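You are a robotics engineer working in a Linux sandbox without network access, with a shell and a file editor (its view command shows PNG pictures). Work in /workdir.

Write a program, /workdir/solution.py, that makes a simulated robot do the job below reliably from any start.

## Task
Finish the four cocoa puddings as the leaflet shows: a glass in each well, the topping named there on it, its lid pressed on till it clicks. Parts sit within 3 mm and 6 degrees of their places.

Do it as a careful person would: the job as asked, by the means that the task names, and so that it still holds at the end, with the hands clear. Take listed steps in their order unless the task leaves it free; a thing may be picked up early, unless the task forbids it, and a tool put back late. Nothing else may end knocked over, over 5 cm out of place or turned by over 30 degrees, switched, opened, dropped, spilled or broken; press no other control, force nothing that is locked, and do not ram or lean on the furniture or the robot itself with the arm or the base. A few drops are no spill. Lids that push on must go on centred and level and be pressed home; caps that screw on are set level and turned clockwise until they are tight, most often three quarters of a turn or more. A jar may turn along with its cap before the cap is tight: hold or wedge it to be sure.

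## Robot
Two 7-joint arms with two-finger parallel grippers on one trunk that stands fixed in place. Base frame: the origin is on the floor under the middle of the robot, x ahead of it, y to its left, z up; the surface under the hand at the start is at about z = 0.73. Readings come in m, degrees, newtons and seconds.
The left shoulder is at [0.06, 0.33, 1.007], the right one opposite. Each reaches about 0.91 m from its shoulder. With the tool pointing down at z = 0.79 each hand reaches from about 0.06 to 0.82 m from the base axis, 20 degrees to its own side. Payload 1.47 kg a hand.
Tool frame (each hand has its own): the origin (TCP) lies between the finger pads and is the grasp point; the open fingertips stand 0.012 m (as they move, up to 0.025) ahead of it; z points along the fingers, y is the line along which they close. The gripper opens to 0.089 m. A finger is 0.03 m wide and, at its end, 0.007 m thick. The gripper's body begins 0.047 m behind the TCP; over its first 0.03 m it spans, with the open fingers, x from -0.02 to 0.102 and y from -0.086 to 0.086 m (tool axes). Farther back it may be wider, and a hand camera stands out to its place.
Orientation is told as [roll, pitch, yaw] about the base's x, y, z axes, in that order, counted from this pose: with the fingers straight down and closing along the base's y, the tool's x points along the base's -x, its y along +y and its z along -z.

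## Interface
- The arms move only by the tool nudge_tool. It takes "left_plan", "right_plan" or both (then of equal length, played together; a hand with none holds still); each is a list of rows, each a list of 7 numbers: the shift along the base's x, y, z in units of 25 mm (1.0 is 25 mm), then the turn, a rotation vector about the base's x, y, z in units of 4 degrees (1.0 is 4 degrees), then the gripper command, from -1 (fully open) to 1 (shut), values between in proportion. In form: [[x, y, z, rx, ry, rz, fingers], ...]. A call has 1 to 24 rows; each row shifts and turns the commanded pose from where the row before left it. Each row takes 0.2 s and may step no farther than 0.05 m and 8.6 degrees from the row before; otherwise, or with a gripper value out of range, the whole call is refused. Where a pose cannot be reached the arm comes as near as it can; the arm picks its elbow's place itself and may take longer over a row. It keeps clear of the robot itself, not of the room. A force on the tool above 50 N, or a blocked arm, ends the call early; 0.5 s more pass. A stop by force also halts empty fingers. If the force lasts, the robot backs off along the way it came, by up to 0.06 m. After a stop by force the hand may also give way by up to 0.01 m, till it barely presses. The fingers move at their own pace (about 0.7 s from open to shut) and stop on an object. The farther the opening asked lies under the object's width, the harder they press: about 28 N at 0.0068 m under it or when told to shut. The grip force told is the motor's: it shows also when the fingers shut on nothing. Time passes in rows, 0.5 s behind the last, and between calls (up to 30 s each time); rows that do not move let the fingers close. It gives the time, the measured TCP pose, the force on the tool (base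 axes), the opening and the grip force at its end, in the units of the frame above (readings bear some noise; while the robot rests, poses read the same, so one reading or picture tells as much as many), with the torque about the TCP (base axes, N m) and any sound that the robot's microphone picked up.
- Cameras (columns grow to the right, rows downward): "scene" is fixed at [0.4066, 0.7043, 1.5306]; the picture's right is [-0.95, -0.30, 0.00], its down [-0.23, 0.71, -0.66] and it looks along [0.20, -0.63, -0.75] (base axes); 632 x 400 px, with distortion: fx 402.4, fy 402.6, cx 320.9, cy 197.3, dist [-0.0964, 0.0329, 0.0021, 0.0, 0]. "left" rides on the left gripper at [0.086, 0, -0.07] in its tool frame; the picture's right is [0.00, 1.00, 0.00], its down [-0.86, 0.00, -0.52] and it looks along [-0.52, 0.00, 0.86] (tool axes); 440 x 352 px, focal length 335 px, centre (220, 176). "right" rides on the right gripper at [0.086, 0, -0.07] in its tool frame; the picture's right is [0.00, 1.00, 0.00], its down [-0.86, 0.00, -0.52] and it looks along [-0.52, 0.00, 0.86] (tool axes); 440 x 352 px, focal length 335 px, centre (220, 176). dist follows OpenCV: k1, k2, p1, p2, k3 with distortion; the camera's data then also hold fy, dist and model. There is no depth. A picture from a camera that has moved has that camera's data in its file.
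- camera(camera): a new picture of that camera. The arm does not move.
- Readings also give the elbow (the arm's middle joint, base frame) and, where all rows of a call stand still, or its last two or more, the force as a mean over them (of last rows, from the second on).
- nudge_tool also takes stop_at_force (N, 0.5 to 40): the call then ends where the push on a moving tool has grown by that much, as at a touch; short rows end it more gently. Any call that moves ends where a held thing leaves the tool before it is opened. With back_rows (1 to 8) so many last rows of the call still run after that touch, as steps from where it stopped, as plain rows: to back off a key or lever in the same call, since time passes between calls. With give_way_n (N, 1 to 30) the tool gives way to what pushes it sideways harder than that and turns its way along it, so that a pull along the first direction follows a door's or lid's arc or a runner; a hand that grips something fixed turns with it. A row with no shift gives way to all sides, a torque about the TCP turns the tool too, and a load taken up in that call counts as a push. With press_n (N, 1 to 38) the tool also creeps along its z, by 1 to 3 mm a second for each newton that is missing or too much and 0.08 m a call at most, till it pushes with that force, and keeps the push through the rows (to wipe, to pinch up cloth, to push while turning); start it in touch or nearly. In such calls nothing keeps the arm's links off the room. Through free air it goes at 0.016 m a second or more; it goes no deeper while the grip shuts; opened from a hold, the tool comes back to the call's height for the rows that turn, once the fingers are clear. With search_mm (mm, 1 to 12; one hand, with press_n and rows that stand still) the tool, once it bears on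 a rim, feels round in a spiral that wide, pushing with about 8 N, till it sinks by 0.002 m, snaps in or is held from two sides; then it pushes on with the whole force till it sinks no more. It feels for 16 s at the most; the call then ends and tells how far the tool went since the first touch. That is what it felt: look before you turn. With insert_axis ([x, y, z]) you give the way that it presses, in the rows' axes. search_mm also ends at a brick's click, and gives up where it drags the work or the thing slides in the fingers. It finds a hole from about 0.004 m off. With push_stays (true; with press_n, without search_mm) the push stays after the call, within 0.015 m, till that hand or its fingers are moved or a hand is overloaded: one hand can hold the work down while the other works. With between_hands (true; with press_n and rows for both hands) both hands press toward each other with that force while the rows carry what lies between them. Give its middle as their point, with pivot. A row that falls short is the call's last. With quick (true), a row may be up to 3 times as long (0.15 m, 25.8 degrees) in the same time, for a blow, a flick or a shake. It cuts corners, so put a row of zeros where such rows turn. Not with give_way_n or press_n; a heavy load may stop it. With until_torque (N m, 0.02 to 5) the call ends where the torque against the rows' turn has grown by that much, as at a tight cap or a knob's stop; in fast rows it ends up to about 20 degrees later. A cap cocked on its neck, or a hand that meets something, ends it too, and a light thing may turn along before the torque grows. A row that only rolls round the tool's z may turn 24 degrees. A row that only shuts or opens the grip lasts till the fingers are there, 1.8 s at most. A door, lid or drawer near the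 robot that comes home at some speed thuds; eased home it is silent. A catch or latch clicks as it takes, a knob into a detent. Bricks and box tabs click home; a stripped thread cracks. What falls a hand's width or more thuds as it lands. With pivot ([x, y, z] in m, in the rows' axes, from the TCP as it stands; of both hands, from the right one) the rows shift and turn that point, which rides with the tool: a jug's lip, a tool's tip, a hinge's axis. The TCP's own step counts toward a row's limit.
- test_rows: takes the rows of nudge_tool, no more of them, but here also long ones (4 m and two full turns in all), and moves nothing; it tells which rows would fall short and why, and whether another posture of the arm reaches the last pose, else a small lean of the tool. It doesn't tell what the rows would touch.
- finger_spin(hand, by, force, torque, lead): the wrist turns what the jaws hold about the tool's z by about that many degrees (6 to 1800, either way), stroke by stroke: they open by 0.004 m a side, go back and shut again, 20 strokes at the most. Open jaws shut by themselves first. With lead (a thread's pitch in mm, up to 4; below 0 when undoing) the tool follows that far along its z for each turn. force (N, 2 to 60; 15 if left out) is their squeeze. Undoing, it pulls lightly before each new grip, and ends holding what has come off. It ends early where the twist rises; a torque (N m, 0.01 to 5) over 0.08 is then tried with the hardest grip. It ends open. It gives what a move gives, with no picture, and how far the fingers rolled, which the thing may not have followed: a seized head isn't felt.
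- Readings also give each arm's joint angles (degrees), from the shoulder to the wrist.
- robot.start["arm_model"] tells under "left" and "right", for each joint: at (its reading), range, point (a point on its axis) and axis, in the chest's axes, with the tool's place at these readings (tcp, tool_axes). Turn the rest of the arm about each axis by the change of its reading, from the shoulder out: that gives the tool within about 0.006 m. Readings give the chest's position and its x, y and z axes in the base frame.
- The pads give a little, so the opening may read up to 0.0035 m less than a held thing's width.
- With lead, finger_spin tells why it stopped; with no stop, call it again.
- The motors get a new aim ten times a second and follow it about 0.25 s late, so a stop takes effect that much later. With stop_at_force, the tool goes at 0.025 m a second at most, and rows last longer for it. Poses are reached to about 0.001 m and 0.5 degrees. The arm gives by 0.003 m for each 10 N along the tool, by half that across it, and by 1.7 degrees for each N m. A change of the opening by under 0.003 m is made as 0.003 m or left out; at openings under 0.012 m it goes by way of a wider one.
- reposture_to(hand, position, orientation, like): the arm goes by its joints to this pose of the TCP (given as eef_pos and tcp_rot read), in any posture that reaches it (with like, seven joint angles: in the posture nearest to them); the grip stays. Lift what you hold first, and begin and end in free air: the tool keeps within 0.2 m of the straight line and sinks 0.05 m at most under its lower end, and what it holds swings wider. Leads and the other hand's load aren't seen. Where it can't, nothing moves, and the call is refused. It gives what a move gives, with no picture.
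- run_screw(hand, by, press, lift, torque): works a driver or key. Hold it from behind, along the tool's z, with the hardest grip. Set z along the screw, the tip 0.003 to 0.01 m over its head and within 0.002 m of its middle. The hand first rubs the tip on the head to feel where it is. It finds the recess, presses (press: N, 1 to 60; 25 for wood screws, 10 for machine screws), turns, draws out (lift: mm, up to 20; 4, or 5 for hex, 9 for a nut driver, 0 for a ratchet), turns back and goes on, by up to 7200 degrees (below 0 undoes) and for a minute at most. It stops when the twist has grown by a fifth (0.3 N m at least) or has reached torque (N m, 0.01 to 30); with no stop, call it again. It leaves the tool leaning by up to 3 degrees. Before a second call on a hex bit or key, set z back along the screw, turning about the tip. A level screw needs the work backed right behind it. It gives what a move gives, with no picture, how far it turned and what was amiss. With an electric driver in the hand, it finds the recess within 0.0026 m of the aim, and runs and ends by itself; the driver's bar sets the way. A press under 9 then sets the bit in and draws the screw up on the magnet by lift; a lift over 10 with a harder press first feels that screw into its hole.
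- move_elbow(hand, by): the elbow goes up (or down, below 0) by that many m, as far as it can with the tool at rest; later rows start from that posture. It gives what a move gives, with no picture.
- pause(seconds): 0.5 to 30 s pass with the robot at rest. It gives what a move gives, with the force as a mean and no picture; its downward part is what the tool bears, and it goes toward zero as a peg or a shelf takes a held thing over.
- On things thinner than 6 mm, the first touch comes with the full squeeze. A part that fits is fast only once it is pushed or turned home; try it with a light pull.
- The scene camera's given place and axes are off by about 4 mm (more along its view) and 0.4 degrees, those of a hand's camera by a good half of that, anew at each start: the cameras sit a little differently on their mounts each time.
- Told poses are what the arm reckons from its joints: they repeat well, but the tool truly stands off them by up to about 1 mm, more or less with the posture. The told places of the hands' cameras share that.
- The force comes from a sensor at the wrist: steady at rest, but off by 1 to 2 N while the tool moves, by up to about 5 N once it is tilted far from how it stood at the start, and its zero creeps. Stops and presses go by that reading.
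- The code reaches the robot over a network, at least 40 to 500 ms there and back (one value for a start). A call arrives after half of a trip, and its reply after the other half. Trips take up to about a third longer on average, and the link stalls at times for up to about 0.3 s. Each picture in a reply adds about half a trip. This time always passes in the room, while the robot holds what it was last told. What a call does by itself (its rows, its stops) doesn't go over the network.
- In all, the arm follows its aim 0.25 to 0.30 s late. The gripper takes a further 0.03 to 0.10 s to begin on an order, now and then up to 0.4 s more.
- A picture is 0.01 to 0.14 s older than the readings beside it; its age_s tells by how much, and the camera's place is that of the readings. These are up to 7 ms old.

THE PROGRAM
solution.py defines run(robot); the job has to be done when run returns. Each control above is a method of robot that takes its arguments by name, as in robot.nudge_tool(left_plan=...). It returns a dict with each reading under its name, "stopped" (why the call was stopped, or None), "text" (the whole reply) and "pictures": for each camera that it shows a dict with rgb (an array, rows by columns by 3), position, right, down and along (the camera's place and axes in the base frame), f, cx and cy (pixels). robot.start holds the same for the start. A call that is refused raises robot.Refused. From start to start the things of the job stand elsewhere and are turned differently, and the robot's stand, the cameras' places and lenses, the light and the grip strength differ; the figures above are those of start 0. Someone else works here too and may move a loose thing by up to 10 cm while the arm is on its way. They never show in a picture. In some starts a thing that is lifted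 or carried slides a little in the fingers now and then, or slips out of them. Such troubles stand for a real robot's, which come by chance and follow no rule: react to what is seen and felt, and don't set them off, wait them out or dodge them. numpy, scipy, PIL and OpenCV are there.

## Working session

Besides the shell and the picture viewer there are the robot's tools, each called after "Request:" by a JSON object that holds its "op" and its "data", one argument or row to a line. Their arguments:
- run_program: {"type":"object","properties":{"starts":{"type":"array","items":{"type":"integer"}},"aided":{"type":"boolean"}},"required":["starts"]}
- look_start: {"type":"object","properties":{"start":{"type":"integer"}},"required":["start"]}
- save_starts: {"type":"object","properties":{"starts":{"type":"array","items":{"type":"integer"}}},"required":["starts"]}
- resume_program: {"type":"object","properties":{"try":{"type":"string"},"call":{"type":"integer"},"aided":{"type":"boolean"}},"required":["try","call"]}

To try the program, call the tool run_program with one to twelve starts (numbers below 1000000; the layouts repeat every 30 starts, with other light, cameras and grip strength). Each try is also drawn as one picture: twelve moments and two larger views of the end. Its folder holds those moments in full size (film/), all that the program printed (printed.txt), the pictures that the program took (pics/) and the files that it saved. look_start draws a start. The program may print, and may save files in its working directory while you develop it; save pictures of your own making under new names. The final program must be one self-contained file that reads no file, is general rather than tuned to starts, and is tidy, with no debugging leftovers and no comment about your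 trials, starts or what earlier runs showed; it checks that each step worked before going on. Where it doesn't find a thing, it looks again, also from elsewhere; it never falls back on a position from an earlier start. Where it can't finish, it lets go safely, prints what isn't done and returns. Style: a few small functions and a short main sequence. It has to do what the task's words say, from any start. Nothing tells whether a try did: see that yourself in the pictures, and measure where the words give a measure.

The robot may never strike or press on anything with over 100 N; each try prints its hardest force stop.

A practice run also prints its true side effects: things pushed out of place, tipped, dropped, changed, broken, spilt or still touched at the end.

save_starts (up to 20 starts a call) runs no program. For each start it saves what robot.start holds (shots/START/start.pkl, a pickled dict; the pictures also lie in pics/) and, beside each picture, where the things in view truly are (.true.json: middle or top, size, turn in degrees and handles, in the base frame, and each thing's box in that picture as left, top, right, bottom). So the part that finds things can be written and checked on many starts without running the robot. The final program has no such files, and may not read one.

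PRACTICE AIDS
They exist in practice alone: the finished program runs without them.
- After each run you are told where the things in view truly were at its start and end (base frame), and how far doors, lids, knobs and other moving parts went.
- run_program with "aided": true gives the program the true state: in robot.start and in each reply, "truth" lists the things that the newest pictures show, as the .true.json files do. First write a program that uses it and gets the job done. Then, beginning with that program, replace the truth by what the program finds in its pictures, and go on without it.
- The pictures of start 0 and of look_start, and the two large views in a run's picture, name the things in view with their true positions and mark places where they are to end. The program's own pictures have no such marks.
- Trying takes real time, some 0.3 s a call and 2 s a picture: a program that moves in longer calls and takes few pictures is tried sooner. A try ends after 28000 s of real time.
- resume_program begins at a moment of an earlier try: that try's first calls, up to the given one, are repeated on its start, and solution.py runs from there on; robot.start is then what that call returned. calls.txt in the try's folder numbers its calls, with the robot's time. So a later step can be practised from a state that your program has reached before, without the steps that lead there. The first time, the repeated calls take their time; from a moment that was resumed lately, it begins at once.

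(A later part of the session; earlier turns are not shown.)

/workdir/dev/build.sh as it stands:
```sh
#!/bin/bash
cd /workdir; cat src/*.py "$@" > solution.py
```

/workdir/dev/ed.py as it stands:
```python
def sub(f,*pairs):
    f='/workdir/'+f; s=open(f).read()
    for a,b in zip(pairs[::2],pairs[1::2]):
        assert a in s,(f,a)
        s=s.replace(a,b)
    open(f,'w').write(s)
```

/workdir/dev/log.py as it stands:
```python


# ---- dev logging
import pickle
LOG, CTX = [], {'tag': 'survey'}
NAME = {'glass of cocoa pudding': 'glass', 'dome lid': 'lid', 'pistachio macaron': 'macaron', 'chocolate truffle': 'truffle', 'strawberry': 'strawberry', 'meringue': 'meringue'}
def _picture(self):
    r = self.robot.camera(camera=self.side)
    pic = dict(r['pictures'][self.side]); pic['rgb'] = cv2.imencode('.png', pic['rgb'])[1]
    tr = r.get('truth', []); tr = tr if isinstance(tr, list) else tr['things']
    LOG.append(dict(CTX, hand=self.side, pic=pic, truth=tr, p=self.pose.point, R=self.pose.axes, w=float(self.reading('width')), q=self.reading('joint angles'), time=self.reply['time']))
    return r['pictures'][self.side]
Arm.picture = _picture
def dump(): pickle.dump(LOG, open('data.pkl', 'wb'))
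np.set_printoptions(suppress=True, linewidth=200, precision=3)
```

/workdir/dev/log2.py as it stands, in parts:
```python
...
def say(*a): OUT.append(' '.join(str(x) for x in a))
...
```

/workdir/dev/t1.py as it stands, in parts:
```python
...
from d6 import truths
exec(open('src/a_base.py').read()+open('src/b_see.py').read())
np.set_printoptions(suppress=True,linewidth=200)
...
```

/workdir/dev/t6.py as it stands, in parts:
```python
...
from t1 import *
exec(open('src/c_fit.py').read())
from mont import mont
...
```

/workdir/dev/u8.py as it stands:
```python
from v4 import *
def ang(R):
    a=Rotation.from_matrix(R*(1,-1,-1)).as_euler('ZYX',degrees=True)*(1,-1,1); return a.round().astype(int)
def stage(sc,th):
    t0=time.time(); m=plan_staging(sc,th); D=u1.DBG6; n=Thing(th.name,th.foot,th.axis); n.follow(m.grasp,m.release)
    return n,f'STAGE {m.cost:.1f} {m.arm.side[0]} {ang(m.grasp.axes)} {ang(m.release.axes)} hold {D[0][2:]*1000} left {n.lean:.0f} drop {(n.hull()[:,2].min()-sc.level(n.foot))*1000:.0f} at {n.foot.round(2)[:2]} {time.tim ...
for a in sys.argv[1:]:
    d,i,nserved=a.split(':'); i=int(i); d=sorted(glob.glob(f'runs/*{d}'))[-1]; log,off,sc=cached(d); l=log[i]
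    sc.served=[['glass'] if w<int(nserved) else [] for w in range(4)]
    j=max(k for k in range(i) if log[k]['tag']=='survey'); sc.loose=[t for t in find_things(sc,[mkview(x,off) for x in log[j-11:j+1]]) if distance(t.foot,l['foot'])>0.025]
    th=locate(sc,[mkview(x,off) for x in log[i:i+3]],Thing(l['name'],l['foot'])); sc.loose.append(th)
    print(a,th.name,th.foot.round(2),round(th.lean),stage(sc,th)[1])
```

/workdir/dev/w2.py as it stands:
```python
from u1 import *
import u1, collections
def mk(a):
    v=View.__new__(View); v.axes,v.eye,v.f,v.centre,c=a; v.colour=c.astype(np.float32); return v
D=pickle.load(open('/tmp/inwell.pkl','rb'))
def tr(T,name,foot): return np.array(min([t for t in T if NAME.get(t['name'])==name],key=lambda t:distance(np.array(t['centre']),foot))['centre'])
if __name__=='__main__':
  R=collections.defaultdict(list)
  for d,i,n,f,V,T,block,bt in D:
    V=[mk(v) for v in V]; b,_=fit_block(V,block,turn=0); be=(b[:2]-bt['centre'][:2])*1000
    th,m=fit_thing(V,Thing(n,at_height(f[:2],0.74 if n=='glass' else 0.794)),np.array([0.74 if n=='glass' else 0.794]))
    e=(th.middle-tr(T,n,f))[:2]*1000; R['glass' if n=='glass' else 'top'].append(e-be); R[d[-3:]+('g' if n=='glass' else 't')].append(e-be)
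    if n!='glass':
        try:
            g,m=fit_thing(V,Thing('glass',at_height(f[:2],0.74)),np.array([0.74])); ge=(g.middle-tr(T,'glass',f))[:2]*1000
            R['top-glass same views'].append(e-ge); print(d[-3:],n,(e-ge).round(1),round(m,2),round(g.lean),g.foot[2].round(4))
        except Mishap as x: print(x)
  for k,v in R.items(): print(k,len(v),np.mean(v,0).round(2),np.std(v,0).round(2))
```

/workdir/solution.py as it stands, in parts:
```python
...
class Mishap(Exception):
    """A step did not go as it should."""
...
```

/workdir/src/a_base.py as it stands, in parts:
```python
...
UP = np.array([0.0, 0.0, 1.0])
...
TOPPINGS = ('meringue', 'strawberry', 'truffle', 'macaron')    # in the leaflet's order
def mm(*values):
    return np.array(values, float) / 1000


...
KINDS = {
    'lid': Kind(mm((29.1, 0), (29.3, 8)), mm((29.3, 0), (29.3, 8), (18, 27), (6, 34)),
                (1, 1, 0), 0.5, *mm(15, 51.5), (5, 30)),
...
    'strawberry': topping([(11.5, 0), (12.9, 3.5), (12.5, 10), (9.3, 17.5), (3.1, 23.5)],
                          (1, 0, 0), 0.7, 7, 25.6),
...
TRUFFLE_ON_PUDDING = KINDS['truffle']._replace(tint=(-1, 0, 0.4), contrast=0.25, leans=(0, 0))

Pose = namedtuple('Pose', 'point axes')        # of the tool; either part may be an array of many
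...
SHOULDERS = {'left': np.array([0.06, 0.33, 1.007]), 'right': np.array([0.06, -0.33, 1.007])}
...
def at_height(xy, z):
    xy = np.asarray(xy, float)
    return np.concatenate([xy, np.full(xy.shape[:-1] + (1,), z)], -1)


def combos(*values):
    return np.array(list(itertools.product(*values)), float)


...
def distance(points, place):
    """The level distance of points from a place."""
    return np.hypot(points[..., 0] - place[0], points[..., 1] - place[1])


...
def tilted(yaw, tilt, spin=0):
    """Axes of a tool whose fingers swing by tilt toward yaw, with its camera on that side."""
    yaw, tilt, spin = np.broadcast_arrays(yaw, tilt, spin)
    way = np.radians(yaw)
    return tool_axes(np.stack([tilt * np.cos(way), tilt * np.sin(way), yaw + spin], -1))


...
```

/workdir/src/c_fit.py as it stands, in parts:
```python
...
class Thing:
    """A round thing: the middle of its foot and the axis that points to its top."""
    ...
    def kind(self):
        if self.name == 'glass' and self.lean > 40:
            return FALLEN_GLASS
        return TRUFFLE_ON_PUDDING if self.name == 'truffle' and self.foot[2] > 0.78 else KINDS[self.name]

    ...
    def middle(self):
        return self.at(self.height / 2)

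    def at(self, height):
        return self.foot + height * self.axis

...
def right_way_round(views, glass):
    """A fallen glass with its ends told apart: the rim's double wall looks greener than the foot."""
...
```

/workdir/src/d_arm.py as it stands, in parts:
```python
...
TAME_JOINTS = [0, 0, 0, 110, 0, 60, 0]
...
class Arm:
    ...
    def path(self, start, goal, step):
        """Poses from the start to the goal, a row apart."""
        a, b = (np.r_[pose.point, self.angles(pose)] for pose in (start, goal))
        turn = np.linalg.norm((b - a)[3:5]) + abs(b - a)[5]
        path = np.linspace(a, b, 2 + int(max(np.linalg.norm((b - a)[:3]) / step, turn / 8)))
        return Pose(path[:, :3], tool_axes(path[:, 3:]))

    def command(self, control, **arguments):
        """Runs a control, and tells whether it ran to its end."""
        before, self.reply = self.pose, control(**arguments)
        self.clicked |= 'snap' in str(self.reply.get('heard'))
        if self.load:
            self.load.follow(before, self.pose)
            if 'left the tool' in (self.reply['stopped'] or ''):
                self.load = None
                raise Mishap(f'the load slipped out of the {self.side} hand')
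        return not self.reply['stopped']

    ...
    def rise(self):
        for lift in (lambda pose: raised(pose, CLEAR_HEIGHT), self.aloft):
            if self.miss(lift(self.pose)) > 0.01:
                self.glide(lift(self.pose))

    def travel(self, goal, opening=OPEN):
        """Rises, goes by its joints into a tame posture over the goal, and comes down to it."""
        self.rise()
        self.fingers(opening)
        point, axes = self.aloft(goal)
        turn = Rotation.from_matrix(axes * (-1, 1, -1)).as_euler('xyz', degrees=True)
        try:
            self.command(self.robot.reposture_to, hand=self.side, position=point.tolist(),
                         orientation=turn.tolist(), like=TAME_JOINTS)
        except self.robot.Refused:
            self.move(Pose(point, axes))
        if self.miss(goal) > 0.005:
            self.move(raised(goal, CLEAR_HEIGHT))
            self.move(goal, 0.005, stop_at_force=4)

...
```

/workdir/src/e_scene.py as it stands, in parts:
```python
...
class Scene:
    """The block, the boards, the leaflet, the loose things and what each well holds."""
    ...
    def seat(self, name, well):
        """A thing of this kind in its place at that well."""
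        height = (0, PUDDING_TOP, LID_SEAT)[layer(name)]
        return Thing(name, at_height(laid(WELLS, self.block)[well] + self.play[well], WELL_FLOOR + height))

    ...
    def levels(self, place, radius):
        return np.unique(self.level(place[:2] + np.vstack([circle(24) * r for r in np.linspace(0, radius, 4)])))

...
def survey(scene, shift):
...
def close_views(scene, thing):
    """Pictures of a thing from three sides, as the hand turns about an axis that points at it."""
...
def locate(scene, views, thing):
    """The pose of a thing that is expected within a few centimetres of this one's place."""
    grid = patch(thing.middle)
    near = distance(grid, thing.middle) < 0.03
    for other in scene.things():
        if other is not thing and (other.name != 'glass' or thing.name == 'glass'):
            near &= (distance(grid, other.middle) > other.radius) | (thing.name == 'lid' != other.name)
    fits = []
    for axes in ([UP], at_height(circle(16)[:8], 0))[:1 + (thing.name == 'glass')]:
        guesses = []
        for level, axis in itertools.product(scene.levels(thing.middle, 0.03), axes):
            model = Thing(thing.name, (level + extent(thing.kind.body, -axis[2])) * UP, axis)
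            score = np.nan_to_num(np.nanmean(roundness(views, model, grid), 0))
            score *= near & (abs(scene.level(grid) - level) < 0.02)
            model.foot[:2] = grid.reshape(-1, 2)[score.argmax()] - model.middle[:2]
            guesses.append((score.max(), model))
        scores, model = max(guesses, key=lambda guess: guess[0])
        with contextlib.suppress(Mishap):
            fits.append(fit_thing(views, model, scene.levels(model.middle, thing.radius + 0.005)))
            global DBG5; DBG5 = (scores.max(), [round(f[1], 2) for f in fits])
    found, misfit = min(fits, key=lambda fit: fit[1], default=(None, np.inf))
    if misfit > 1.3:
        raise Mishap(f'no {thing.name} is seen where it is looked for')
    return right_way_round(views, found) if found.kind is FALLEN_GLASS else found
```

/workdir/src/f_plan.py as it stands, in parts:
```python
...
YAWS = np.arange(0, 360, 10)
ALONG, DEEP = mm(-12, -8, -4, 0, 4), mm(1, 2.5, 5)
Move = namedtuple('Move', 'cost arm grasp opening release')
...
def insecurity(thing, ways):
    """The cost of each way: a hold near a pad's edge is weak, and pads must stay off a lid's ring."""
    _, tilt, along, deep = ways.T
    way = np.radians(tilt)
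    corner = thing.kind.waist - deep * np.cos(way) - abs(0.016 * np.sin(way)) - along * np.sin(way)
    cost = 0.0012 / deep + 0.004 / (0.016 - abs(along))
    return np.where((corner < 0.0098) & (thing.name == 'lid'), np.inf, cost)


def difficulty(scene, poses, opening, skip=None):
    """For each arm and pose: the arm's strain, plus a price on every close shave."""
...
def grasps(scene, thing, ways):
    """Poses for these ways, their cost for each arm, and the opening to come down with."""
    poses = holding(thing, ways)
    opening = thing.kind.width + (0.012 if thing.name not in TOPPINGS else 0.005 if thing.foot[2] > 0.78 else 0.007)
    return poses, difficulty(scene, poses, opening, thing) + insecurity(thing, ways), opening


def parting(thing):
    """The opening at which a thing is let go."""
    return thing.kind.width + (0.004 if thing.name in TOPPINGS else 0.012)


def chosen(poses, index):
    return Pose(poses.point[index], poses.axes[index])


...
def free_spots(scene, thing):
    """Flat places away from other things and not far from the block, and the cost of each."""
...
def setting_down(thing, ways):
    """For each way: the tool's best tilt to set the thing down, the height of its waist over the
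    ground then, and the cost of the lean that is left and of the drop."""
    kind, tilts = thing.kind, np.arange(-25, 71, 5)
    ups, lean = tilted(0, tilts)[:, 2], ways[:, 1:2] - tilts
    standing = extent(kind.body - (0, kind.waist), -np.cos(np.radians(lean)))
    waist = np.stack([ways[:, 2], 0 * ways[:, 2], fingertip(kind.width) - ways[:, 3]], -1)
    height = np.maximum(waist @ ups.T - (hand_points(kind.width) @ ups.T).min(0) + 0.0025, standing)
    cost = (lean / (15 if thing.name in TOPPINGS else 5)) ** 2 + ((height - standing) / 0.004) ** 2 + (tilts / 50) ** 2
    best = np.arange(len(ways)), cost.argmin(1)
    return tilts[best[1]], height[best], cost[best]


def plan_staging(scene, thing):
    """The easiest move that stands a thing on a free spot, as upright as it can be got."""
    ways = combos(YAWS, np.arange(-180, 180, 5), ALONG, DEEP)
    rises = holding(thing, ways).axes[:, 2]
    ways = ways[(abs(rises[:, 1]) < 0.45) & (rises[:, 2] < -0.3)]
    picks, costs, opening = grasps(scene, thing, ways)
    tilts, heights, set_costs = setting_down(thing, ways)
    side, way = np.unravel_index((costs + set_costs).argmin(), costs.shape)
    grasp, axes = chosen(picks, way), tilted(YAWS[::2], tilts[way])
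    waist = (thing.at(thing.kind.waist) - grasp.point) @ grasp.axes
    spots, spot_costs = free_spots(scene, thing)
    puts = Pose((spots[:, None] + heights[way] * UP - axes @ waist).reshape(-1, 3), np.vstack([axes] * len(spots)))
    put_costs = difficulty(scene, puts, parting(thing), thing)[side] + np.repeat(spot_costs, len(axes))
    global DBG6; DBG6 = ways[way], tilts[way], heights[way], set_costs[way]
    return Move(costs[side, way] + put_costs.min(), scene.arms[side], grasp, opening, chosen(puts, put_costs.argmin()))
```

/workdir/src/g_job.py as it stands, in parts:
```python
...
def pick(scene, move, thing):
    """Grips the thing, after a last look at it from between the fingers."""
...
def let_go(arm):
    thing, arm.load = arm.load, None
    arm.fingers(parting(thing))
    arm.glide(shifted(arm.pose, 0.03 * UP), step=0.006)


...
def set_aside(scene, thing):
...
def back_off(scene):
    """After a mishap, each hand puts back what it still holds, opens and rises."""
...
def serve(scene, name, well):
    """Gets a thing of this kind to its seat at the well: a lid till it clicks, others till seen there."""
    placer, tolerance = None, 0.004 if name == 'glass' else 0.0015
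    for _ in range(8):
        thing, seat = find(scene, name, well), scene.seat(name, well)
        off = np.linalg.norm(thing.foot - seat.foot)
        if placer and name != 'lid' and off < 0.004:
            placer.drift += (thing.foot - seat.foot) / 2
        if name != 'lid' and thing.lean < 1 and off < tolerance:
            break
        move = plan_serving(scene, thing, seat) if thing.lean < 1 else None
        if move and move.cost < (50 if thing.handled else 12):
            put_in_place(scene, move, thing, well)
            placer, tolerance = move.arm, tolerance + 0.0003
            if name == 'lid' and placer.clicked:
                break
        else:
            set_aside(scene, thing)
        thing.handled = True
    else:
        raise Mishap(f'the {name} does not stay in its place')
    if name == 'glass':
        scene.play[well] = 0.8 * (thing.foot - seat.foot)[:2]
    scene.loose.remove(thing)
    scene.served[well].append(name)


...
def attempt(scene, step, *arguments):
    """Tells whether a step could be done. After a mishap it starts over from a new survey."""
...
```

View /workdir/dev/m.png

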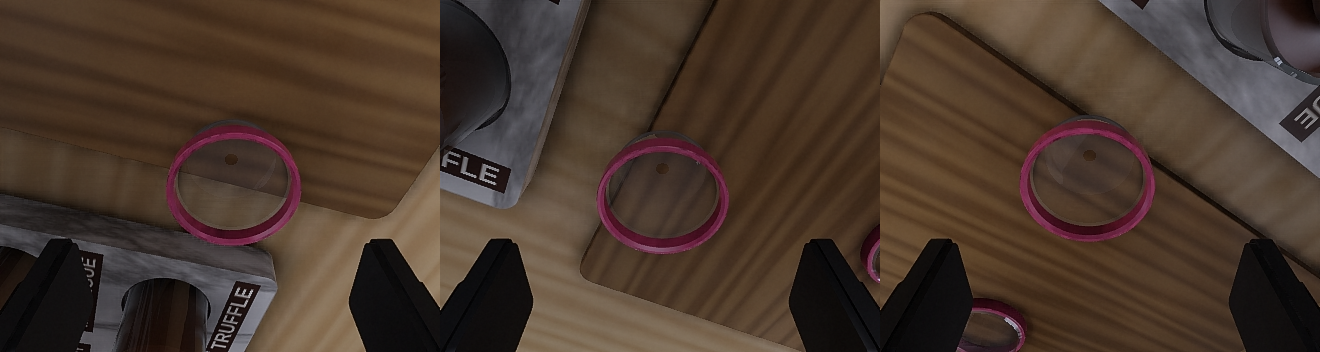

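```bash
cd /workdir && cp -r src /tmp/src_before_flip && cat > /tmp/e.py <<'EOF'
import sys; sys.path.insert(0,'dev')
from ed import sub
sub('src/a_base.py',
"TRUFFLE_ON_PUDDING =","FLIPPED_LID = KINDS['lid']._replace(waist=0.004, width=0.0585)\nTRUFFLE_ON_PUDDING =")
sub('src/c_fit.py',
"""        if self.name == 'glass' and self.lean > 40:
            return FALLEN_GLASS
""","""        if self.name not in TOPPINGS and self.lean > 40:
            return FALLEN_GLASS if self.name == 'glass' else FLIPPED_LID
""")
sub('src/e_scene.py',
"""    return right_way_round(views, found) if""",
"""    if found.name == 'lid' and abs(found.foot[2] - scene.levels(found.foot, 0.015).max() - 0.026) < 0.005:
        return Thing('lid', found.at(0.008), -found.axis)
    return right_way_round(views, found) if""")
sub('src/f_plan.py', "(thing.name == 'lid')","(thing.kind is KINDS['lid'])",
"np.arange(-25, 71, 5)","np.arange(-45, 86, 5) if thing.kind is FLIPPED_LID else np.arange(-25, 71, 5)")
EOF
python3 /tmp/e.py; python3 dev/u8.py 018_start142:167:4; sed -i 's/(rises\[:, 2\] < -0.3)/(rises[:, 2] < -0.08)/' src/f_plan.py;  python3 dev/u8.py 018_start142:167:4
```

```text
018_start142:167:4 lid [ 0.57 -0.09  0.77] 180 STAGE 11.8 l [-180  -45    0] [-40  80   0] hold [-8.  1.] left 55 drop 15 at [ 0.69 -0.18] 2.8s
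018_start142:167:4 lid [ 0.57 -0.09  0.77] 180 STAGE 10.6 l [-20  80   0] [-80 -45   0] hold [-12.   1.] left 55 drop 16 at [0.41 0.06] 2.6s
```

```bash
cd /workdir && sed -n '819,826p' runs/018_start142/calls.txt | cut -c1-140; cat > dev/x2.py <<'EOF'

def _run(robot):
    warnings.simplefilter('ignore')
    scene = Scene([Arm(robot, side) for side in SHOULDERS])
    scene.served = [['glass', n] for n in ('strawberry', 'meringue', 'macaron', 'truffle')]
    scene.served[0].append('lid')
    attempt(scene, serve, 'lid', 1)
EOF
dev/build.sh dev/log.py dev/log2.py dev/x2.py
```

```text
819 1575.6 s nudge_tool
820 1578.4 s nudge_tool
821 1581.3 s nudge_tool
822 1582.5 s nudge_tool
823 1583.9 s nudge_tool
824 1585.3 s nudge_tool
825 1588.2 s reposture_to
826 1589.7 s reposture_to
```

Request:
{"op": "resume_program", "data": {
  "try": "018_start142",
  "call": 825,
  "aided": true
}}

```text
start 142: the program ran to its end; ended at 1692 s after 62 calls; force stops 0; side effects: none; picture: runs/019_start142/film.png
truly, at the start (base frame, m): marble serving block middle [0.615, 0.065, 0.743], turned -90.0 degrees; glass of cocoa pudding middle [0.555, 0.331, 0.771], turned -19.0 degrees; strawberry middle [0.724, -0.088, 0.752], turned 169.0 degrees; glass of cocoa pudding middle [0.555, 0.233, 0.771], turned -90.0 degrees; meringue middle [0.672, -0.087, 0.752], turned 26.0 degrees; glass of cocoa pudding middle [0.665, 0.321, 0.771], turned -90.0 degrees; pistachio macaron middle [0.578, -0.353, 0.739], turned -55.0 degrees; glass of cocoa pudding middle [0.665, 0.233, 0.771], turned -90.0 degrees; chocolate truffle middle [0.653, -0.346, 0.741], turned -117.0 degrees; dome lid middle [0.615, -0.158, 0.757], turned -91.0 degrees; dome lid middle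 [0.585, -0.246, 0.757], turned -157.0 degrees; dome lid middle [0.715, -0.159, 0.757], turned -91.0 degrees; dome lid middle [0.781, -0.283, 0.753], turned 112.0 degrees; topping board middle [0.614, -0.2, 0.735], turned -91.0 degrees; glass board middle [0.615, 0.277, 0.735], turned -90.0 degrees
truly, at the end (base frame, m): marble serving block middle [0.614, 0.065, 0.743], turned -90.0 degrees; glass of cocoa pudding middle [0.579, 0.109, 0.771], turned -39.0 degrees; strawberry middle [0.724, -0.088, 0.752], turned 169.0 degrees; glass of cocoa pudding middle [0.673, 0.021, 0.771], turned -106.0 degrees; meringue middle [0.693, -0.054, 0.738], turned 93.0 degrees; glass of cocoa pudding middle [0.578, 0.021, 0.771], turned 132.0 degrees; pistachio macaron middle [0.577, -0.353, 0.739], turned -54.0 degrees; glass of cocoa pudding middle [0.672, 0.11, 0.771], turned -100.0 degrees; chocolate truffle middle [0.653, -0.346, 0.741], turned -117.0 degrees; dome lid middle [0.673, 0.021, 0.811], turned -76.0 degrees; dome lid middle [0.585, -0.246, 0.757], turned -157.0 degrees; dome lid middle [0.672, 0.11, 0.811], turned -63.0 degrees; dome lid middle [0.781, -0.283, 0.753], turned 112.0 degrees; pudding leaflet middle [0.887, 0.065, 0.863], turned -90.0 degrees; topping board middle [0.614, -0.2, 0.735], turned -91.0 degrees; glass board middle [0.615, 0.277, 0.735], turned -90.0 degrees
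```

```bash
cd /workdir && cat > dev/x3.py <<'EOF'

def _run(robot):
    warnings.simplefilter('ignore')
    sc = Scene([Arm(robot, side) for side in SHOULDERS])
    survey(sc, mm(0, 0))
    n = 0
    for th in sorted([t for t in sc.loose if t.name == 'lid'], key=lambda t: -t.foot[0]):
        f = locate(sc, close_views(sc, th), th); th.foot, th.axis = f.foot, f.axis
        ways = combos(YAWS, [50, 55], mm(-12, -8, -14), DEEP)
        picks, costs, opening = grasps(sc, th, ways)
        side, way = np.unravel_index(costs.argmin(), costs.shape)
        say('flip cost', costs.min())
        if not costs.min() < 30: continue
        spots, sc_costs = free_spots(sc, th)
        axes = tilted(YAWS[::2], -45)
        puts = Pose((spots[:, None] + 0.05 * UP + 0 * axes[:, 0]).reshape(-1, 3), np.vstack([axes] * len(spots)))
        pc = difficulty(sc, puts, parting(th), th)[side] + np.repeat(sc_costs, len(axes))
        move = Move(0, sc.arms[side], chosen(picks, way), opening, chosen(puts, pc.argmin()))
        pick(sc, move, th); move.arm.travel(move.release, move.arm.opening); let_go(move.arm); move.arm.rise()
        th.foot, th.axis = at_height(th.middle[:2], 0.73), UP
        keep = sc.loose; others = [t for t in keep if t is not th]
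        for k in range(4):
            try:
                survey(sc, mm(0, 0))
                say([(t['centre'], t['tilt']) for l in LOG[-12:] for t in l['truth'] if 'lid' in t['name'] and t['tilt'] > 25][:1])
                new = [t for t in sc.loose if t.name == 'lid' and min(distance(t.foot, o.foot) for o in others) > 0.02]
                if not new: say('NOT FOUND'); break
                t = new[0]; f = locate(sc, close_views(sc, t), t); t.foot, t.axis = f.foot, f.axis
                if t.lean < 20: say('UPRIGHT'); break
                set_aside(sc, t)
            except Mishap as m:
                say('mishap', m); back_off(sc)
        break
EOF
dev/build.sh dev/log.py dev/log2.py dev/x3.py
```

```text
(no output)
```

Request:
{"op": "run_program", "data": {
  "starts": [142,128,133],
  "aided": true
}}

```text
start 142: the program ran to its end; ended at 469 s after 248 calls; force stops 0; side effects: none; picture: runs/020_start142/film.png
truly, at the start (base frame, m): marble serving block middle [0.615, 0.065, 0.743], turned -90.0 degrees; glass of cocoa pudding middle [0.555, 0.331, 0.771], turned -19.0 degrees; strawberry middle [0.724, -0.088, 0.752], turned 169.0 degrees; glass of cocoa pudding middle [0.555, 0.233, 0.771], turned -90.0 degrees; meringue middle [0.672, -0.087, 0.752], turned 26.0 degrees; glass of cocoa pudding middle [0.665, 0.321, 0.771], turned -90.0 degrees; pistachio macaron middle [0.578, -0.353, 0.739], turned -55.0 degrees; glass of cocoa pudding middle [0.665, 0.233, 0.771], turned -90.0 degrees; chocolate truffle middle [0.653, -0.346, 0.741], turned -117.0 degrees; dome lid middle [0.615, -0.158, 0.757], turned -91.0 degrees; dome lid middle [0.585, -0.246, 0.757], turned -157.0 degrees; dome lid middle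 [0.715, -0.159, 0.757], turned -91.0 degrees; dome lid middle [0.781, -0.283, 0.753], turned 112.0 degrees; topping board middle [0.614, -0.2, 0.735], turned -91.0 degrees; glass board middle [0.615, 0.277, 0.735], turned -90.0 degrees
truly, at the end (base frame, m): marble serving block middle [0.615, 0.065, 0.743], turned -90.0 degrees; glass of cocoa pudding middle [0.555, 0.331, 0.771], turned -19.0 degrees; strawberry middle [0.724, -0.088, 0.752], turned 169.0 degrees; glass of cocoa pudding middle [0.555, 0.233, 0.771], turned -90.0 degrees; meringue middle [0.672, -0.087, 0.752], turned 26.0 degrees; glass of cocoa pudding middle [0.665, 0.321, 0.771], turned -90.0 degrees; pistachio macaron middle [0.578, -0.353, 0.739], turned -55.0 degrees; glass of cocoa pudding middle [0.665, 0.233, 0.771], turned -90.0 degrees; chocolate truffle middle [0.653, -0.346, 0.741], turned -117.0 degrees; dome lid middle [0.615, -0.158, 0.757], turned -91.0 degrees; dome lid middle [0.585, -0.246, 0.757], turned -157.0 degrees; dome lid middle [0.715, -0.159, 0.757], turned -91.0 degrees; dome lid middle [0.45, 0.104, 0.757], turned -40.0 degrees; topping board middle [0.614, -0.2, 0.735], turned -91.0 degrees; glass board middle [0.615, 0.277, 0.735], turned -90.0 degrees

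start 128: the program ran to its end; ended at 583 s after 293 calls; force stops 0; side effects: none; picture: runs/020_start128/film.png
truly, at the start (base frame, m): marble serving block middle [0.647, 0.059, 0.743], turned -88.0 degrees; glass of cocoa pudding middle [0.572, 0.318, 0.771], turned -92.0 degrees; strawberry middle [0.5, -0.235, 0.752], turned -162.0 degrees; glass of cocoa pudding middle [0.582, 0.226, 0.771], turned -76.0 degrees; meringue middle [0.513, -0.359, 0.742], turned 61.0 degrees; glass of cocoa pudding middle [0.682, 0.314, 0.771], turned -92.0 degrees; pistachio macaron middle [0.784, -0.248, 0.739], turned 35.0 degrees; glass of cocoa pudding middle [0.688, 0.226, 0.771], turned 25.0 degrees; chocolate truffle middle [0.64, -0.344, 0.741], turned -63.0 degrees; dome lid middle [0.577, -0.165, 0.757], turned 99.0 degrees; dome lid middle [0.675, -0.196, 0.757], turned -64.0 degrees; dome lid middle [0.663, -0.093, 0.757], turned -2.0 degrees; dome lid middle [0.714, -0.29, 0.757], turned -179.0 degrees; glass board middle [0.631, 0.272, 0.735], turned -92.0 degrees; topping board middle [0.615, -0.19, 0.735], turned -90.0 degrees
truly, at the end (base frame, m): marble serving block middle [0.647, 0.059, 0.743], turned -88.0 degrees; glass of cocoa pudding middle [0.574, 0.313, 0.771], turned -91.0 degrees; strawberry middle [0.5, -0.235, 0.752], turned -162.0 degrees; glass of cocoa pudding middle [0.582, 0.226, 0.771], turned -76.0 degrees; meringue middle [0.513, -0.359, 0.742], turned 61.0 degrees; glass of cocoa pudding middle [0.683, 0.313, 0.771], turned -93.0 degrees; pistachio macaron middle [0.784, -0.248, 0.739], turned 35.0 degrees; glass of cocoa pudding middle [0.688, 0.226, 0.771], turned 25.0 degrees; chocolate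 truffle middle [0.64, -0.344, 0.741], turned -63.0 degrees; dome lid middle [0.577, -0.165, 0.757], turned 99.0 degrees; dome lid middle [0.675, -0.196, 0.757], turned -64.0 degrees; dome lid middle [0.663, -0.093, 0.757], turned -2.0 degrees; dome lid middle [0.843, 0.459, 0.757], turned -47.0 degrees; glass board middle [0.631, 0.272, 0.735], turned -93.0 degrees; pudding leaflet middle [0.887, 0.065, 0.863], turned -90.0 degrees

start 133: the program ran to its end; ended at 632 s after 286 calls; force stops 0; side effects: none; picture: runs/020_start133/film.png
truly, at the start (base frame, m): marble serving block middle [0.665, 0.015, 0.743], turned -90.0 degrees; glass of cocoa pudding middle [0.621, 0.264, 0.771], turned -90.0 degrees; strawberry middle [0.641, -0.386, 0.742], turned -159.0 degrees; glass of cocoa pudding middle [0.647, 0.184, 0.771], turned -15.0 degrees; meringue middle [0.793, -0.074, 0.738], turned -151.0 degrees; glass of cocoa pudding middle [0.702, 0.261, 0.771], turned -14.0 degrees; pistachio macaron middle [0.506, -0.221, 0.744], turned -147.0 degrees; glass of cocoa pudding middle [0.731, 0.176, 0.771], turned -90.0 degrees; chocolate truffle middle [0.561, -0.32, 0.751], turned -29.0 degrees; dome lid middle [0.665, -0.198, 0.757], turned -90.0 degrees; dome lid middle [0.665, -0.303, 0.757], turned -90.0 degrees; dome lid middle [0.765, -0.198, 0.757], turned -90.0 degrees; dome lid middle [0.764, -0.33, 0.757], turned -73.0 degrees; topping board middle [0.665, -0.24, 0.735], turned -90.0 degrees
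truly, at the end (base frame, m): marble serving block middle [0.665, 0.015, 0.743], turned -90.0 degrees; strawberry middle [0.641, -0.386, 0.742], turned -159.0 degrees; pistachio macaron middle [0.506, -0.221, 0.744], turned -147.0 degrees; chocolate truffle middle [0.561, -0.32, 0.751], turned -29.0 degrees; dome lid middle [0.665, -0.303, 0.757], turned -90.0 degrees; dome lid middle [0.499, -0.09, 0.747], turned -108.0 degrees; topping board middle [0.665, -0.24, 0.735], turned -90.0 degrees
```

```bash
cd /workdir; for s in 142 128 133; do echo "## $s"; grep -v -E "SURVEY|refit|carried" runs/020_start$s/dev.txt | cut -c1-130; done
```

```text
## 142
 inspect#12 r [ 0.776 -0.283  0.737] lean 13 round 0.51 mis [0.08] err [-1.  -0.4  0.8] T13
flip cost 1.5058491258133833
  MOVE call 34 cost 0.0 right [ 0 37  0] -> [-20 -45   0] at [ 0.49 -0.44  0.78] hold [-12.  -3.]
  creep True miss [ 0.4 -0.3 -0. ]
  gripped 48.4 11.3N q [ -7  49   8  92 -58   4  52]
  let go foot [ 0.454 -0.427  0.776] lean 95 F [0.2 0.  0. ] q [-20  48   6  82  -1  95   6]
[([0.504, -0.436, 0.747], 180)]
 inspect#28 r [ 0.504 -0.435  0.762] lean 180 round 0.11 mis [0.56] err [-0.3  0.5 -1.8] T180
  staging lid cost 7.2 way [ 10.    140.     -0.008   0.001] tilt 80
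  MOVE call 93 cost 7.2 right [-10 -40   0] -> [40 80  0] at [0.42 0.07 0.78] hold [-8. -1.]
  creep True miss [0.2 0.2 0.8]
  gripped 54.7 11.1N q [-8 50 -6 78  2 92 -4]
   [116] nudge_tool stopped in row 4 (right hand): the arm was blocked (hand on   [-0.1, 0.1, -0.2] 
  let go foot [0.429 0.077 0.798] lean 60 F [-0.1  0.1 -0.2] q [-84 -69 140 139  24 -79  43]
[([0.481, 0.13, 0.747], 180)]
 inspect#44 l [0.481 0.13  0.764] lean 180 round 0.08 mis [0.28] err [-0.4  0.4 -0.2] T180
  staging lid cost 15.8 way [180.    140.     -0.012   0.001] tilt 85
  MOVE call 156 cost 15.8 right [-180  -40    0] -> [40 85  0] at [0.42 0.07 0.79] hold [-12.  -1.]
  creep True miss [-0.1 -0.3 -0.5]
  gripped 54.7 9.9N q [ 18  47  47 108 -96  59 -59]
  let go foot [0.427 0.078 0.773] lean 55 F [-0.7  0.4 -0.1] q [  20   38   28  145 -175   85  163]
[([0.45, 0.104, 0.757], 104)]
mishap no lid is seen where it is looked for
[([0.45, 0.104, 0.757], 104)]
NOT FOUND
calls 248 pictures 75 cpu 101
## 128
 inspect#12 r [ 0.709 -0.261  0.74 ] lean 0 round 0.63 mis [0.19] err [-0.3  0.5  0. ] T0
flip cost 7.7450463928758015
  MOVE call 34 cost 0.0 right [-40  50   0] -> [ 80 -45   0] at [0.41 0.02 0.78] hold [-12.  -3.]
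  creep True miss [-0.5  0.4 -0.1]
  gripped 48.0 12.0N q [ 61  59 -54 109 -17   9  90]
  let go foot [ 0.404 -0.017  0.775] lean 95 F [ 0.6  0.9 -1.1] q [ 49  53   7  72 -23  98 -18]
[([0.415, 0.039, 0.747], 180)]
 inspect#28 r [0.415 0.04  0.764] lean 180 round 0.09 mis [0.35] err [ 0.1  1.5 -0.3] T180
  staging lid cost 14.5 way [270.    140.     -0.012   0.001] tilt 85
  MOVE call 93 cost 14.5 right [ 90 -40   0] -> [40 85  0] at [0.44 0.07 0.79] hold [-12.  -1.]
  creep True miss [0.  0.2 0.5]
  gripped 55.2 10.2N q [ 49  56  14  69 -30  94 -21]
  let go foot [0.448 0.078 0.773] lean 54 F [-2.6  4.   1.5] q [  39   34   11  142 -172   82  173]
[([0.513, 0.129, 0.747], 180)]
 inspect#44 l [0.514 0.129 0.764] lean 180 round 0.13 mis [0.25] err [1.4 0.2 0.3] T180
  staging lid cost 15.2 way [160.    140.     -0.012   0.001] tilt 85
  MOVE call 156 cost 15.2 left [-160  -40    0] -> [ 0 85  0] at [0.73 0.44 0.79] hold [-12.  -1.]
  creep True miss [ 0.   0.9 -0.5]
  gripped 54.8 11.0N q [ 46  20 -14 135 -90  26 -42]
   [178] nudge_tool stopped in row 3 (left hand): the arm was blocked (forearm o  [0.1, -0.2, -0.6] 
  let go foot [0.749 0.431 0.805] lean 54 F [ 0.1 -0.2 -0.6] q [ 115 -100 -113  111  -27  -51  -71]
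[([0.838, 0.43, 0.747], 180)]
 inspect#60 l [0.839 0.43  0.764] lean 180 round 0.13 mis [0.34] err [ 0.8  0.2 -0.3] T180
  staging lid cost 8.3 way [   0.    -105.      -0.012    0.001] tilt -45
  MOVE call 217 cost 8.3 left [ 0 75  0] -> [ 20 -45   0] at [0.45 0.43 0.78] hold [-12.  -1.]
   [229] nudge_tool stopped in row 4 (left hand): the arm was blocked (forearm o  [0.0, -0.6, -0.4] 
  creep False miss [ 2.7 -1.5 19.9]
mishap the left hand met something beside the lid
[([0.838, 0.43, 0.747], 180)]
 inspect#76 l [0.839 0.43  0.764] lean 180 round 0.10 mis [0.39] err [ 0.8  0.2 -0.2] T180
  staging lid cost 19.1 way [220.    140.     -0.012   0.001] tilt 85
  MOVE call 267 cost 19.1 left [140 -40   0] -> [ 0 85  0] at [0.73 0.44 0.79] hold [-12.  -1.]
  creep True miss [ 0.5  0.2 -0.3]
  gripped 54.8 9.5N q [  3  70 -37  58  86  59  83]
  let go foot [0.747 0.44  0.775] lean 54 F [ 0.  -0.5 -0.4] q [  18   52  -32  114  176   68 -154]
calls 293 pictures 80 cpu 104
## 133
 inspect#12 r [ 0.765 -0.198  0.74 ] lean 0 round 0.80 mis [0.14] err [ 0.3 -0.3  0. ] T0
flip cost 1.5443954595835678
  MOVE call 34 cost 0.0 right [10 50  0] -> [ 40 -45   0] at [ 0.41 -0.06  0.78] hold [-12.  -3.]
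  creep True miss [0.2 0.4 0.4]
  gripped 48.0 13.2N q [  9  50   3 105   6 -25  -6]
  let go foot [ 0.382 -0.084  0.777] lean 95 F [-0.1 -0.8  0. ] q [40 47 -2 83  0 95 -2]
[([0.418, -0.044, 0.747], 180)]
 inspect#28 l [ 0.417 -0.045  0.763] lean 180 round 0.10 mis [0.38] err [-0.7 -1.4 -0.9] T180
  staging lid cost 6.8 way [290.    140.     -0.008   0.001] tilt 80
  MOVE call 94 cost 6.8 right [ 70 -40   0] -> [60 80  0] at [0.5  0.36 0.78] hold [-8. -1.]
  creep True miss [-0.2 -1.  -0.3]
  gripped 55.0 12.0N q [ 42  46   7  86 -19  87 -14]
   [118] nudge_tool stopped in row 3 (right hand): the arm was blocked; the comm  [-1.1, -0.2, 0.9] 
  let go foot [0.508 0.377 0.787] lean 60 F [-1.1 -0.2  0.9] q [ 54  82   6  61  -7 -43  -2]
[([0.549, 0.446, 0.747], 180)]
 inspect#44 l [0.549 0.444 0.763] lean 180 round 0.09 mis [0.37] err [-0.1 -1.7 -1. ] T180
  staging lid cost 8.9 way [ 20.    140.     -0.008   0.001] tilt 80
  MOVE call 158 cost 8.9 left [-20 -40   0] -> [ 0 80  0] at [0.73 0.4  0.78] hold [-8. -1.]
  creep True miss [ 0.2 -0.  -0.3]
  gripped 55.0 12.7N q [  9  57 -22  70   0  92 -29]
   [180] nudge_tool stopped in row 16 (left hand): the arm was blocked; the comm  [-0.2, -0.4, -0.1] 
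mishap the left hand met something on its way
  let go foot [0.547 0.446 0.763] lean 180 F [-0.2  0.2 -0.1] q [  9  57 -22  69   0  92 -29]
[([0.548, 0.446, 0.747], 180)]
mishap no lid is seen where it is looked for
[([0.498, 0.413, 0.747], 180)]
 inspect#75 l [0.498 0.411 0.763] lean 180 round 0.11 mis [0.34] err [-0.2 -1.7 -0.8] T180
  staging lid cost 5.6 way [350.    140.     -0.008   0.001] tilt 80
  MOVE call 262 cost 5.6 left [ 10 -40   0] -> [-40  80   0] at [ 0.46 -0.03  0.78] hold [-8. -1.]
  creep True miss [ 0.4 -0.7  0.4]
  gripped 55.0 12.9N q [-13  47   3  82  -2  90   1]
  let go foot [ 0.468 -0.038  0.769] lean 60 F [ 0.1 -0.8  0.1] q [102  91 -53 137  24 -78  68]
calls 286 pictures 79 cpu 105
```

```bash
cd /workdir && cp /tmp/src_before_flip/*.py src/ && for r in 24.2 23.8 23.4; do sed "s/mm((24.2, 54))/mm(($r, 54))/" -i src/a_base.py; echo $r; python3 dev/w2.py | grep -E "^glass|^top "; sed "s/mm(($r, 54))/mm((24.2, 54))/" -i src/a_base.py; done; grep -n "54))" src/a_base.py
```

```text
24.2
glass 33 [-0.51 -0.14] [0.45 0.41]
top 35 [ 0.02 -0.38] [0.45 0.44]
23.8
glass 33 [-0.52 -0.12] [0.51 0.4 ]
top 35 [ 0.02 -0.38] [0.45 0.44]
23.4
glass 33 [-0.52 -0.13] [0.56 0.41]
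top 35 [ 0.02 -0.38] [0.45 0.44]
47:    'glass': Kind(mm((24.2, 54)), mm((26, 0), (26, 62)), (1, 1, 0), 0.25, *mm(36, 52), (9, 28), 0.024),
56:FALLEN_GLASS = KINDS['glass']._replace(shape=mm((21.6, 7), (23.2, 31), (22.7, 54)), leans=(20, 100))
```

```bash
cd /workdir && cat > /tmp/e.py <<'EOF'
import sys; sys.path.insert(0,'dev')
from ed import sub
sub('src/e_scene.py',
"""        scores, model = max(guesses, key=lambda guess: guess[0])
""","""        _, model = max(guesses, key=lambda guess: guess[0])
""",
"DBG5 = (scores.max(),","DBG5 = (_,",
"""    return right_way_round(views, found) if""",
"""    if found.name == 'lid' and found.foot[2] > scene.levels(found.foot, found.radius).max() + 0.02:
        raise Mishap('a lid lies upside down')
    return right_way_round(views, found) if""")
sub('src/g_job.py',
"scene.play[well] = 0.8 * (thing.foot - seat.foot)[:2]","scene.play[well] = np.clip(0.8 * (thing.foot - seat.foot)[:2], -0.0015, 0.0015)")
EOF
python3 /tmp/e.py; cat > dev/final.sh <<'EOF'
#!/bin/bash
cd /workdir; cat src/*.py | grep -v "global DBG" > solution.py
EOF
chmod +x dev/final.sh; dev/final.sh; wc -l solution.py; awk 'length>110' solution.py | wc -l;  awk 'length>120' solution.py | wc -l; python3 -c "import pyflakes" 2>&1; sed -n '/^def attempt/,$p' solution.py
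```

```text
1210 solution.py
16
1
Traceback (most recent call last):
  File "<string>", line 1, in <module>
    import pyflakes
ModuleNotFoundError: No module named 'pyflakes'
def attempt(scene, step, *arguments):
    """Tells whether a step could be done. After a mishap it starts over from a new survey."""
    for tries in range(6):
        try:
            if not scene.known:
                survey(scene, mm(25, 40) * (0, 0, 1, -1)[tries % 4])
            step(scene, *arguments)
            return True
        except Mishap as mishap:
            print(f'Trying again: {mishap}')
            scene.known = False
            back_off(scene)
    return False


def run(robot):
    warnings.simplefilter('ignore')
    scene = Scene([Arm(robot, side) for side in SHOULDERS])
    attempt(scene, make_room)
    if scene.menu is None:
        return print('Not done: all four puddings')
    wells = np.argsort(-laid(WELLS, scene.block)[:, 0])
    steps = ([('glass', well) for well in wells] + [(name, scene.menu.index(name)) for name in TOPPINGS]
             + [('lid', well) for well in wells])
    for name, well in steps:
        if len(scene.served[well]) == layer(name):
            attempt(scene, serve, name, well)
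    attempt(scene, last_look)
    for name, well in steps:
        if name not in scene.served[well]:
            print(f'Not done: the {name} of the {scene.menu[well]} pudding')
```

```bash
cd /workdir && cat > /tmp/e.py <<'EOF'
import sys; sys.path.insert(0,'dev')
from ed import sub
sub('src/d_arm.py',
"""        before, self.reply = self.pose, control(**arguments)
""","""        try:
            before, self.reply = self.pose, control(**arguments)
        except self.robot.Refused:
            return False
""",
"""        try:
            self.command(self.robot.reposture_to, hand=self.side, position=point.tolist(),
                         orientation=turn.tolist(), like=TAME_JOINTS)
        except self.robot.Refused:
            self.move(Pose(point, axes))
""","""        if not self.command(self.robot.reposture_to, hand=self.side, position=point.tolist(),
                            orientation=turn.tolist(), like=TAME_JOINTS):
            self.move(Pose(point, axes))
""")
sub('src/g_job.py',
'''    """Tells whether a step could be done. After a mishap it starts over from a new survey."""
    for tries in range(6):
        try:
            if not scene.known:
                survey(scene, mm(25, 40) * (0, 0, 1, -1)[tries % 4])
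            step(scene, *arguments)
            return True
        except Mishap as mishap:
''','''    """Does a step. After a mishap it starts over from a new survey, then also from other places."""
    for shift in np.outer((0, 0, 1, -1, 0, 1), mm(25, 40)):
        try:
            if not scene.known:
                survey(scene, shift)
            return step(scene, *arguments)
        except (Mishap, ValueError) as mishap:
''',
"""            back_off(scene)
    return False
""","""            back_off(scene)
""",
"    warnings.simplefilter('ignore')\n","    warnings.simplefilter('ignore', RuntimeWarning)      # means over hidden pixels are meant to be NaN\n")
EOF
python3 /tmp/e.py; dev/final.sh; awk 'length>112 {print FILENAME": "FNR": "$0}' src/*.py
```

```text
src/a_base.py: 50:     'macaron': topping([(11.3, 0), (14.8, 2.5), (15, 14.3), (11.5, 17.5)], (-1, -1, 0), 0.55, 13, 29.3, (8, 80)),
src/c_fit.py: 110:     wanted = (np.sum(normals * eyes, -1) - feet @ normals.T - extent(thing.kind.shape, axes @ normals.T)) / EDGE_NOISE
src/d_arm.py: 51:         return np.where((reach < 0.617) & (abs(twist) < 140) & (abs(aside) < 38) & (backbend < 60), cost, np.inf)
src/d_arm.py: 77:         return all(self.command(self.robot.nudge_tool, **{f'{self.side}_plan': rows[first:first + 24]}, **options)
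src/e_scene.py: 139:         options.append((arm.strain(poses).max() + (tilt / 20) ** 2 + away / 0.015, arm, list(map(Pose, *poses))))
src/f_plan.py: 35:         gap[left] = scene.gap(placed(points, Pose(poses.point[left], poses.axes[left])), skip).min(-1, initial=1)
src/f_plan.py: 36:     return strain + np.where(gap > -0.0003, (np.maximum(0.003 - gap, 0) / 0.001) ** 2 + 60 * (gap < 0.0007), np.inf)
src/f_plan.py: 42:     opening = thing.kind.width + (0.012 if thing.name not in TOPPINGS else 0.005 if thing.foot[2] > 0.78 else 0.007)
src/f_plan.py: 89:     cost = (lean / (15 if thing.name in TOPPINGS else 5)) ** 2 + ((height - standing) / 0.004) ** 2 + (tilts / 50) ** 2
src/f_plan.py: 105:     puts = Pose((spots[:, None] + heights[way] * UP - axes @ waist).reshape(-1, 3), np.vstack([axes] * len(spots)))
src/f_plan.py: 108:     return Move(costs[side, way] + put_costs.min(), scene.arms[side], grasp, opening, chosen(puts, put_costs.argmin()))
src/g_job.py: 37:     points = np.vstack([hand_points(arm.opening), (arm.load.hull() - arm.load.kind.sag * UP - start.point) @ start.axes])
```

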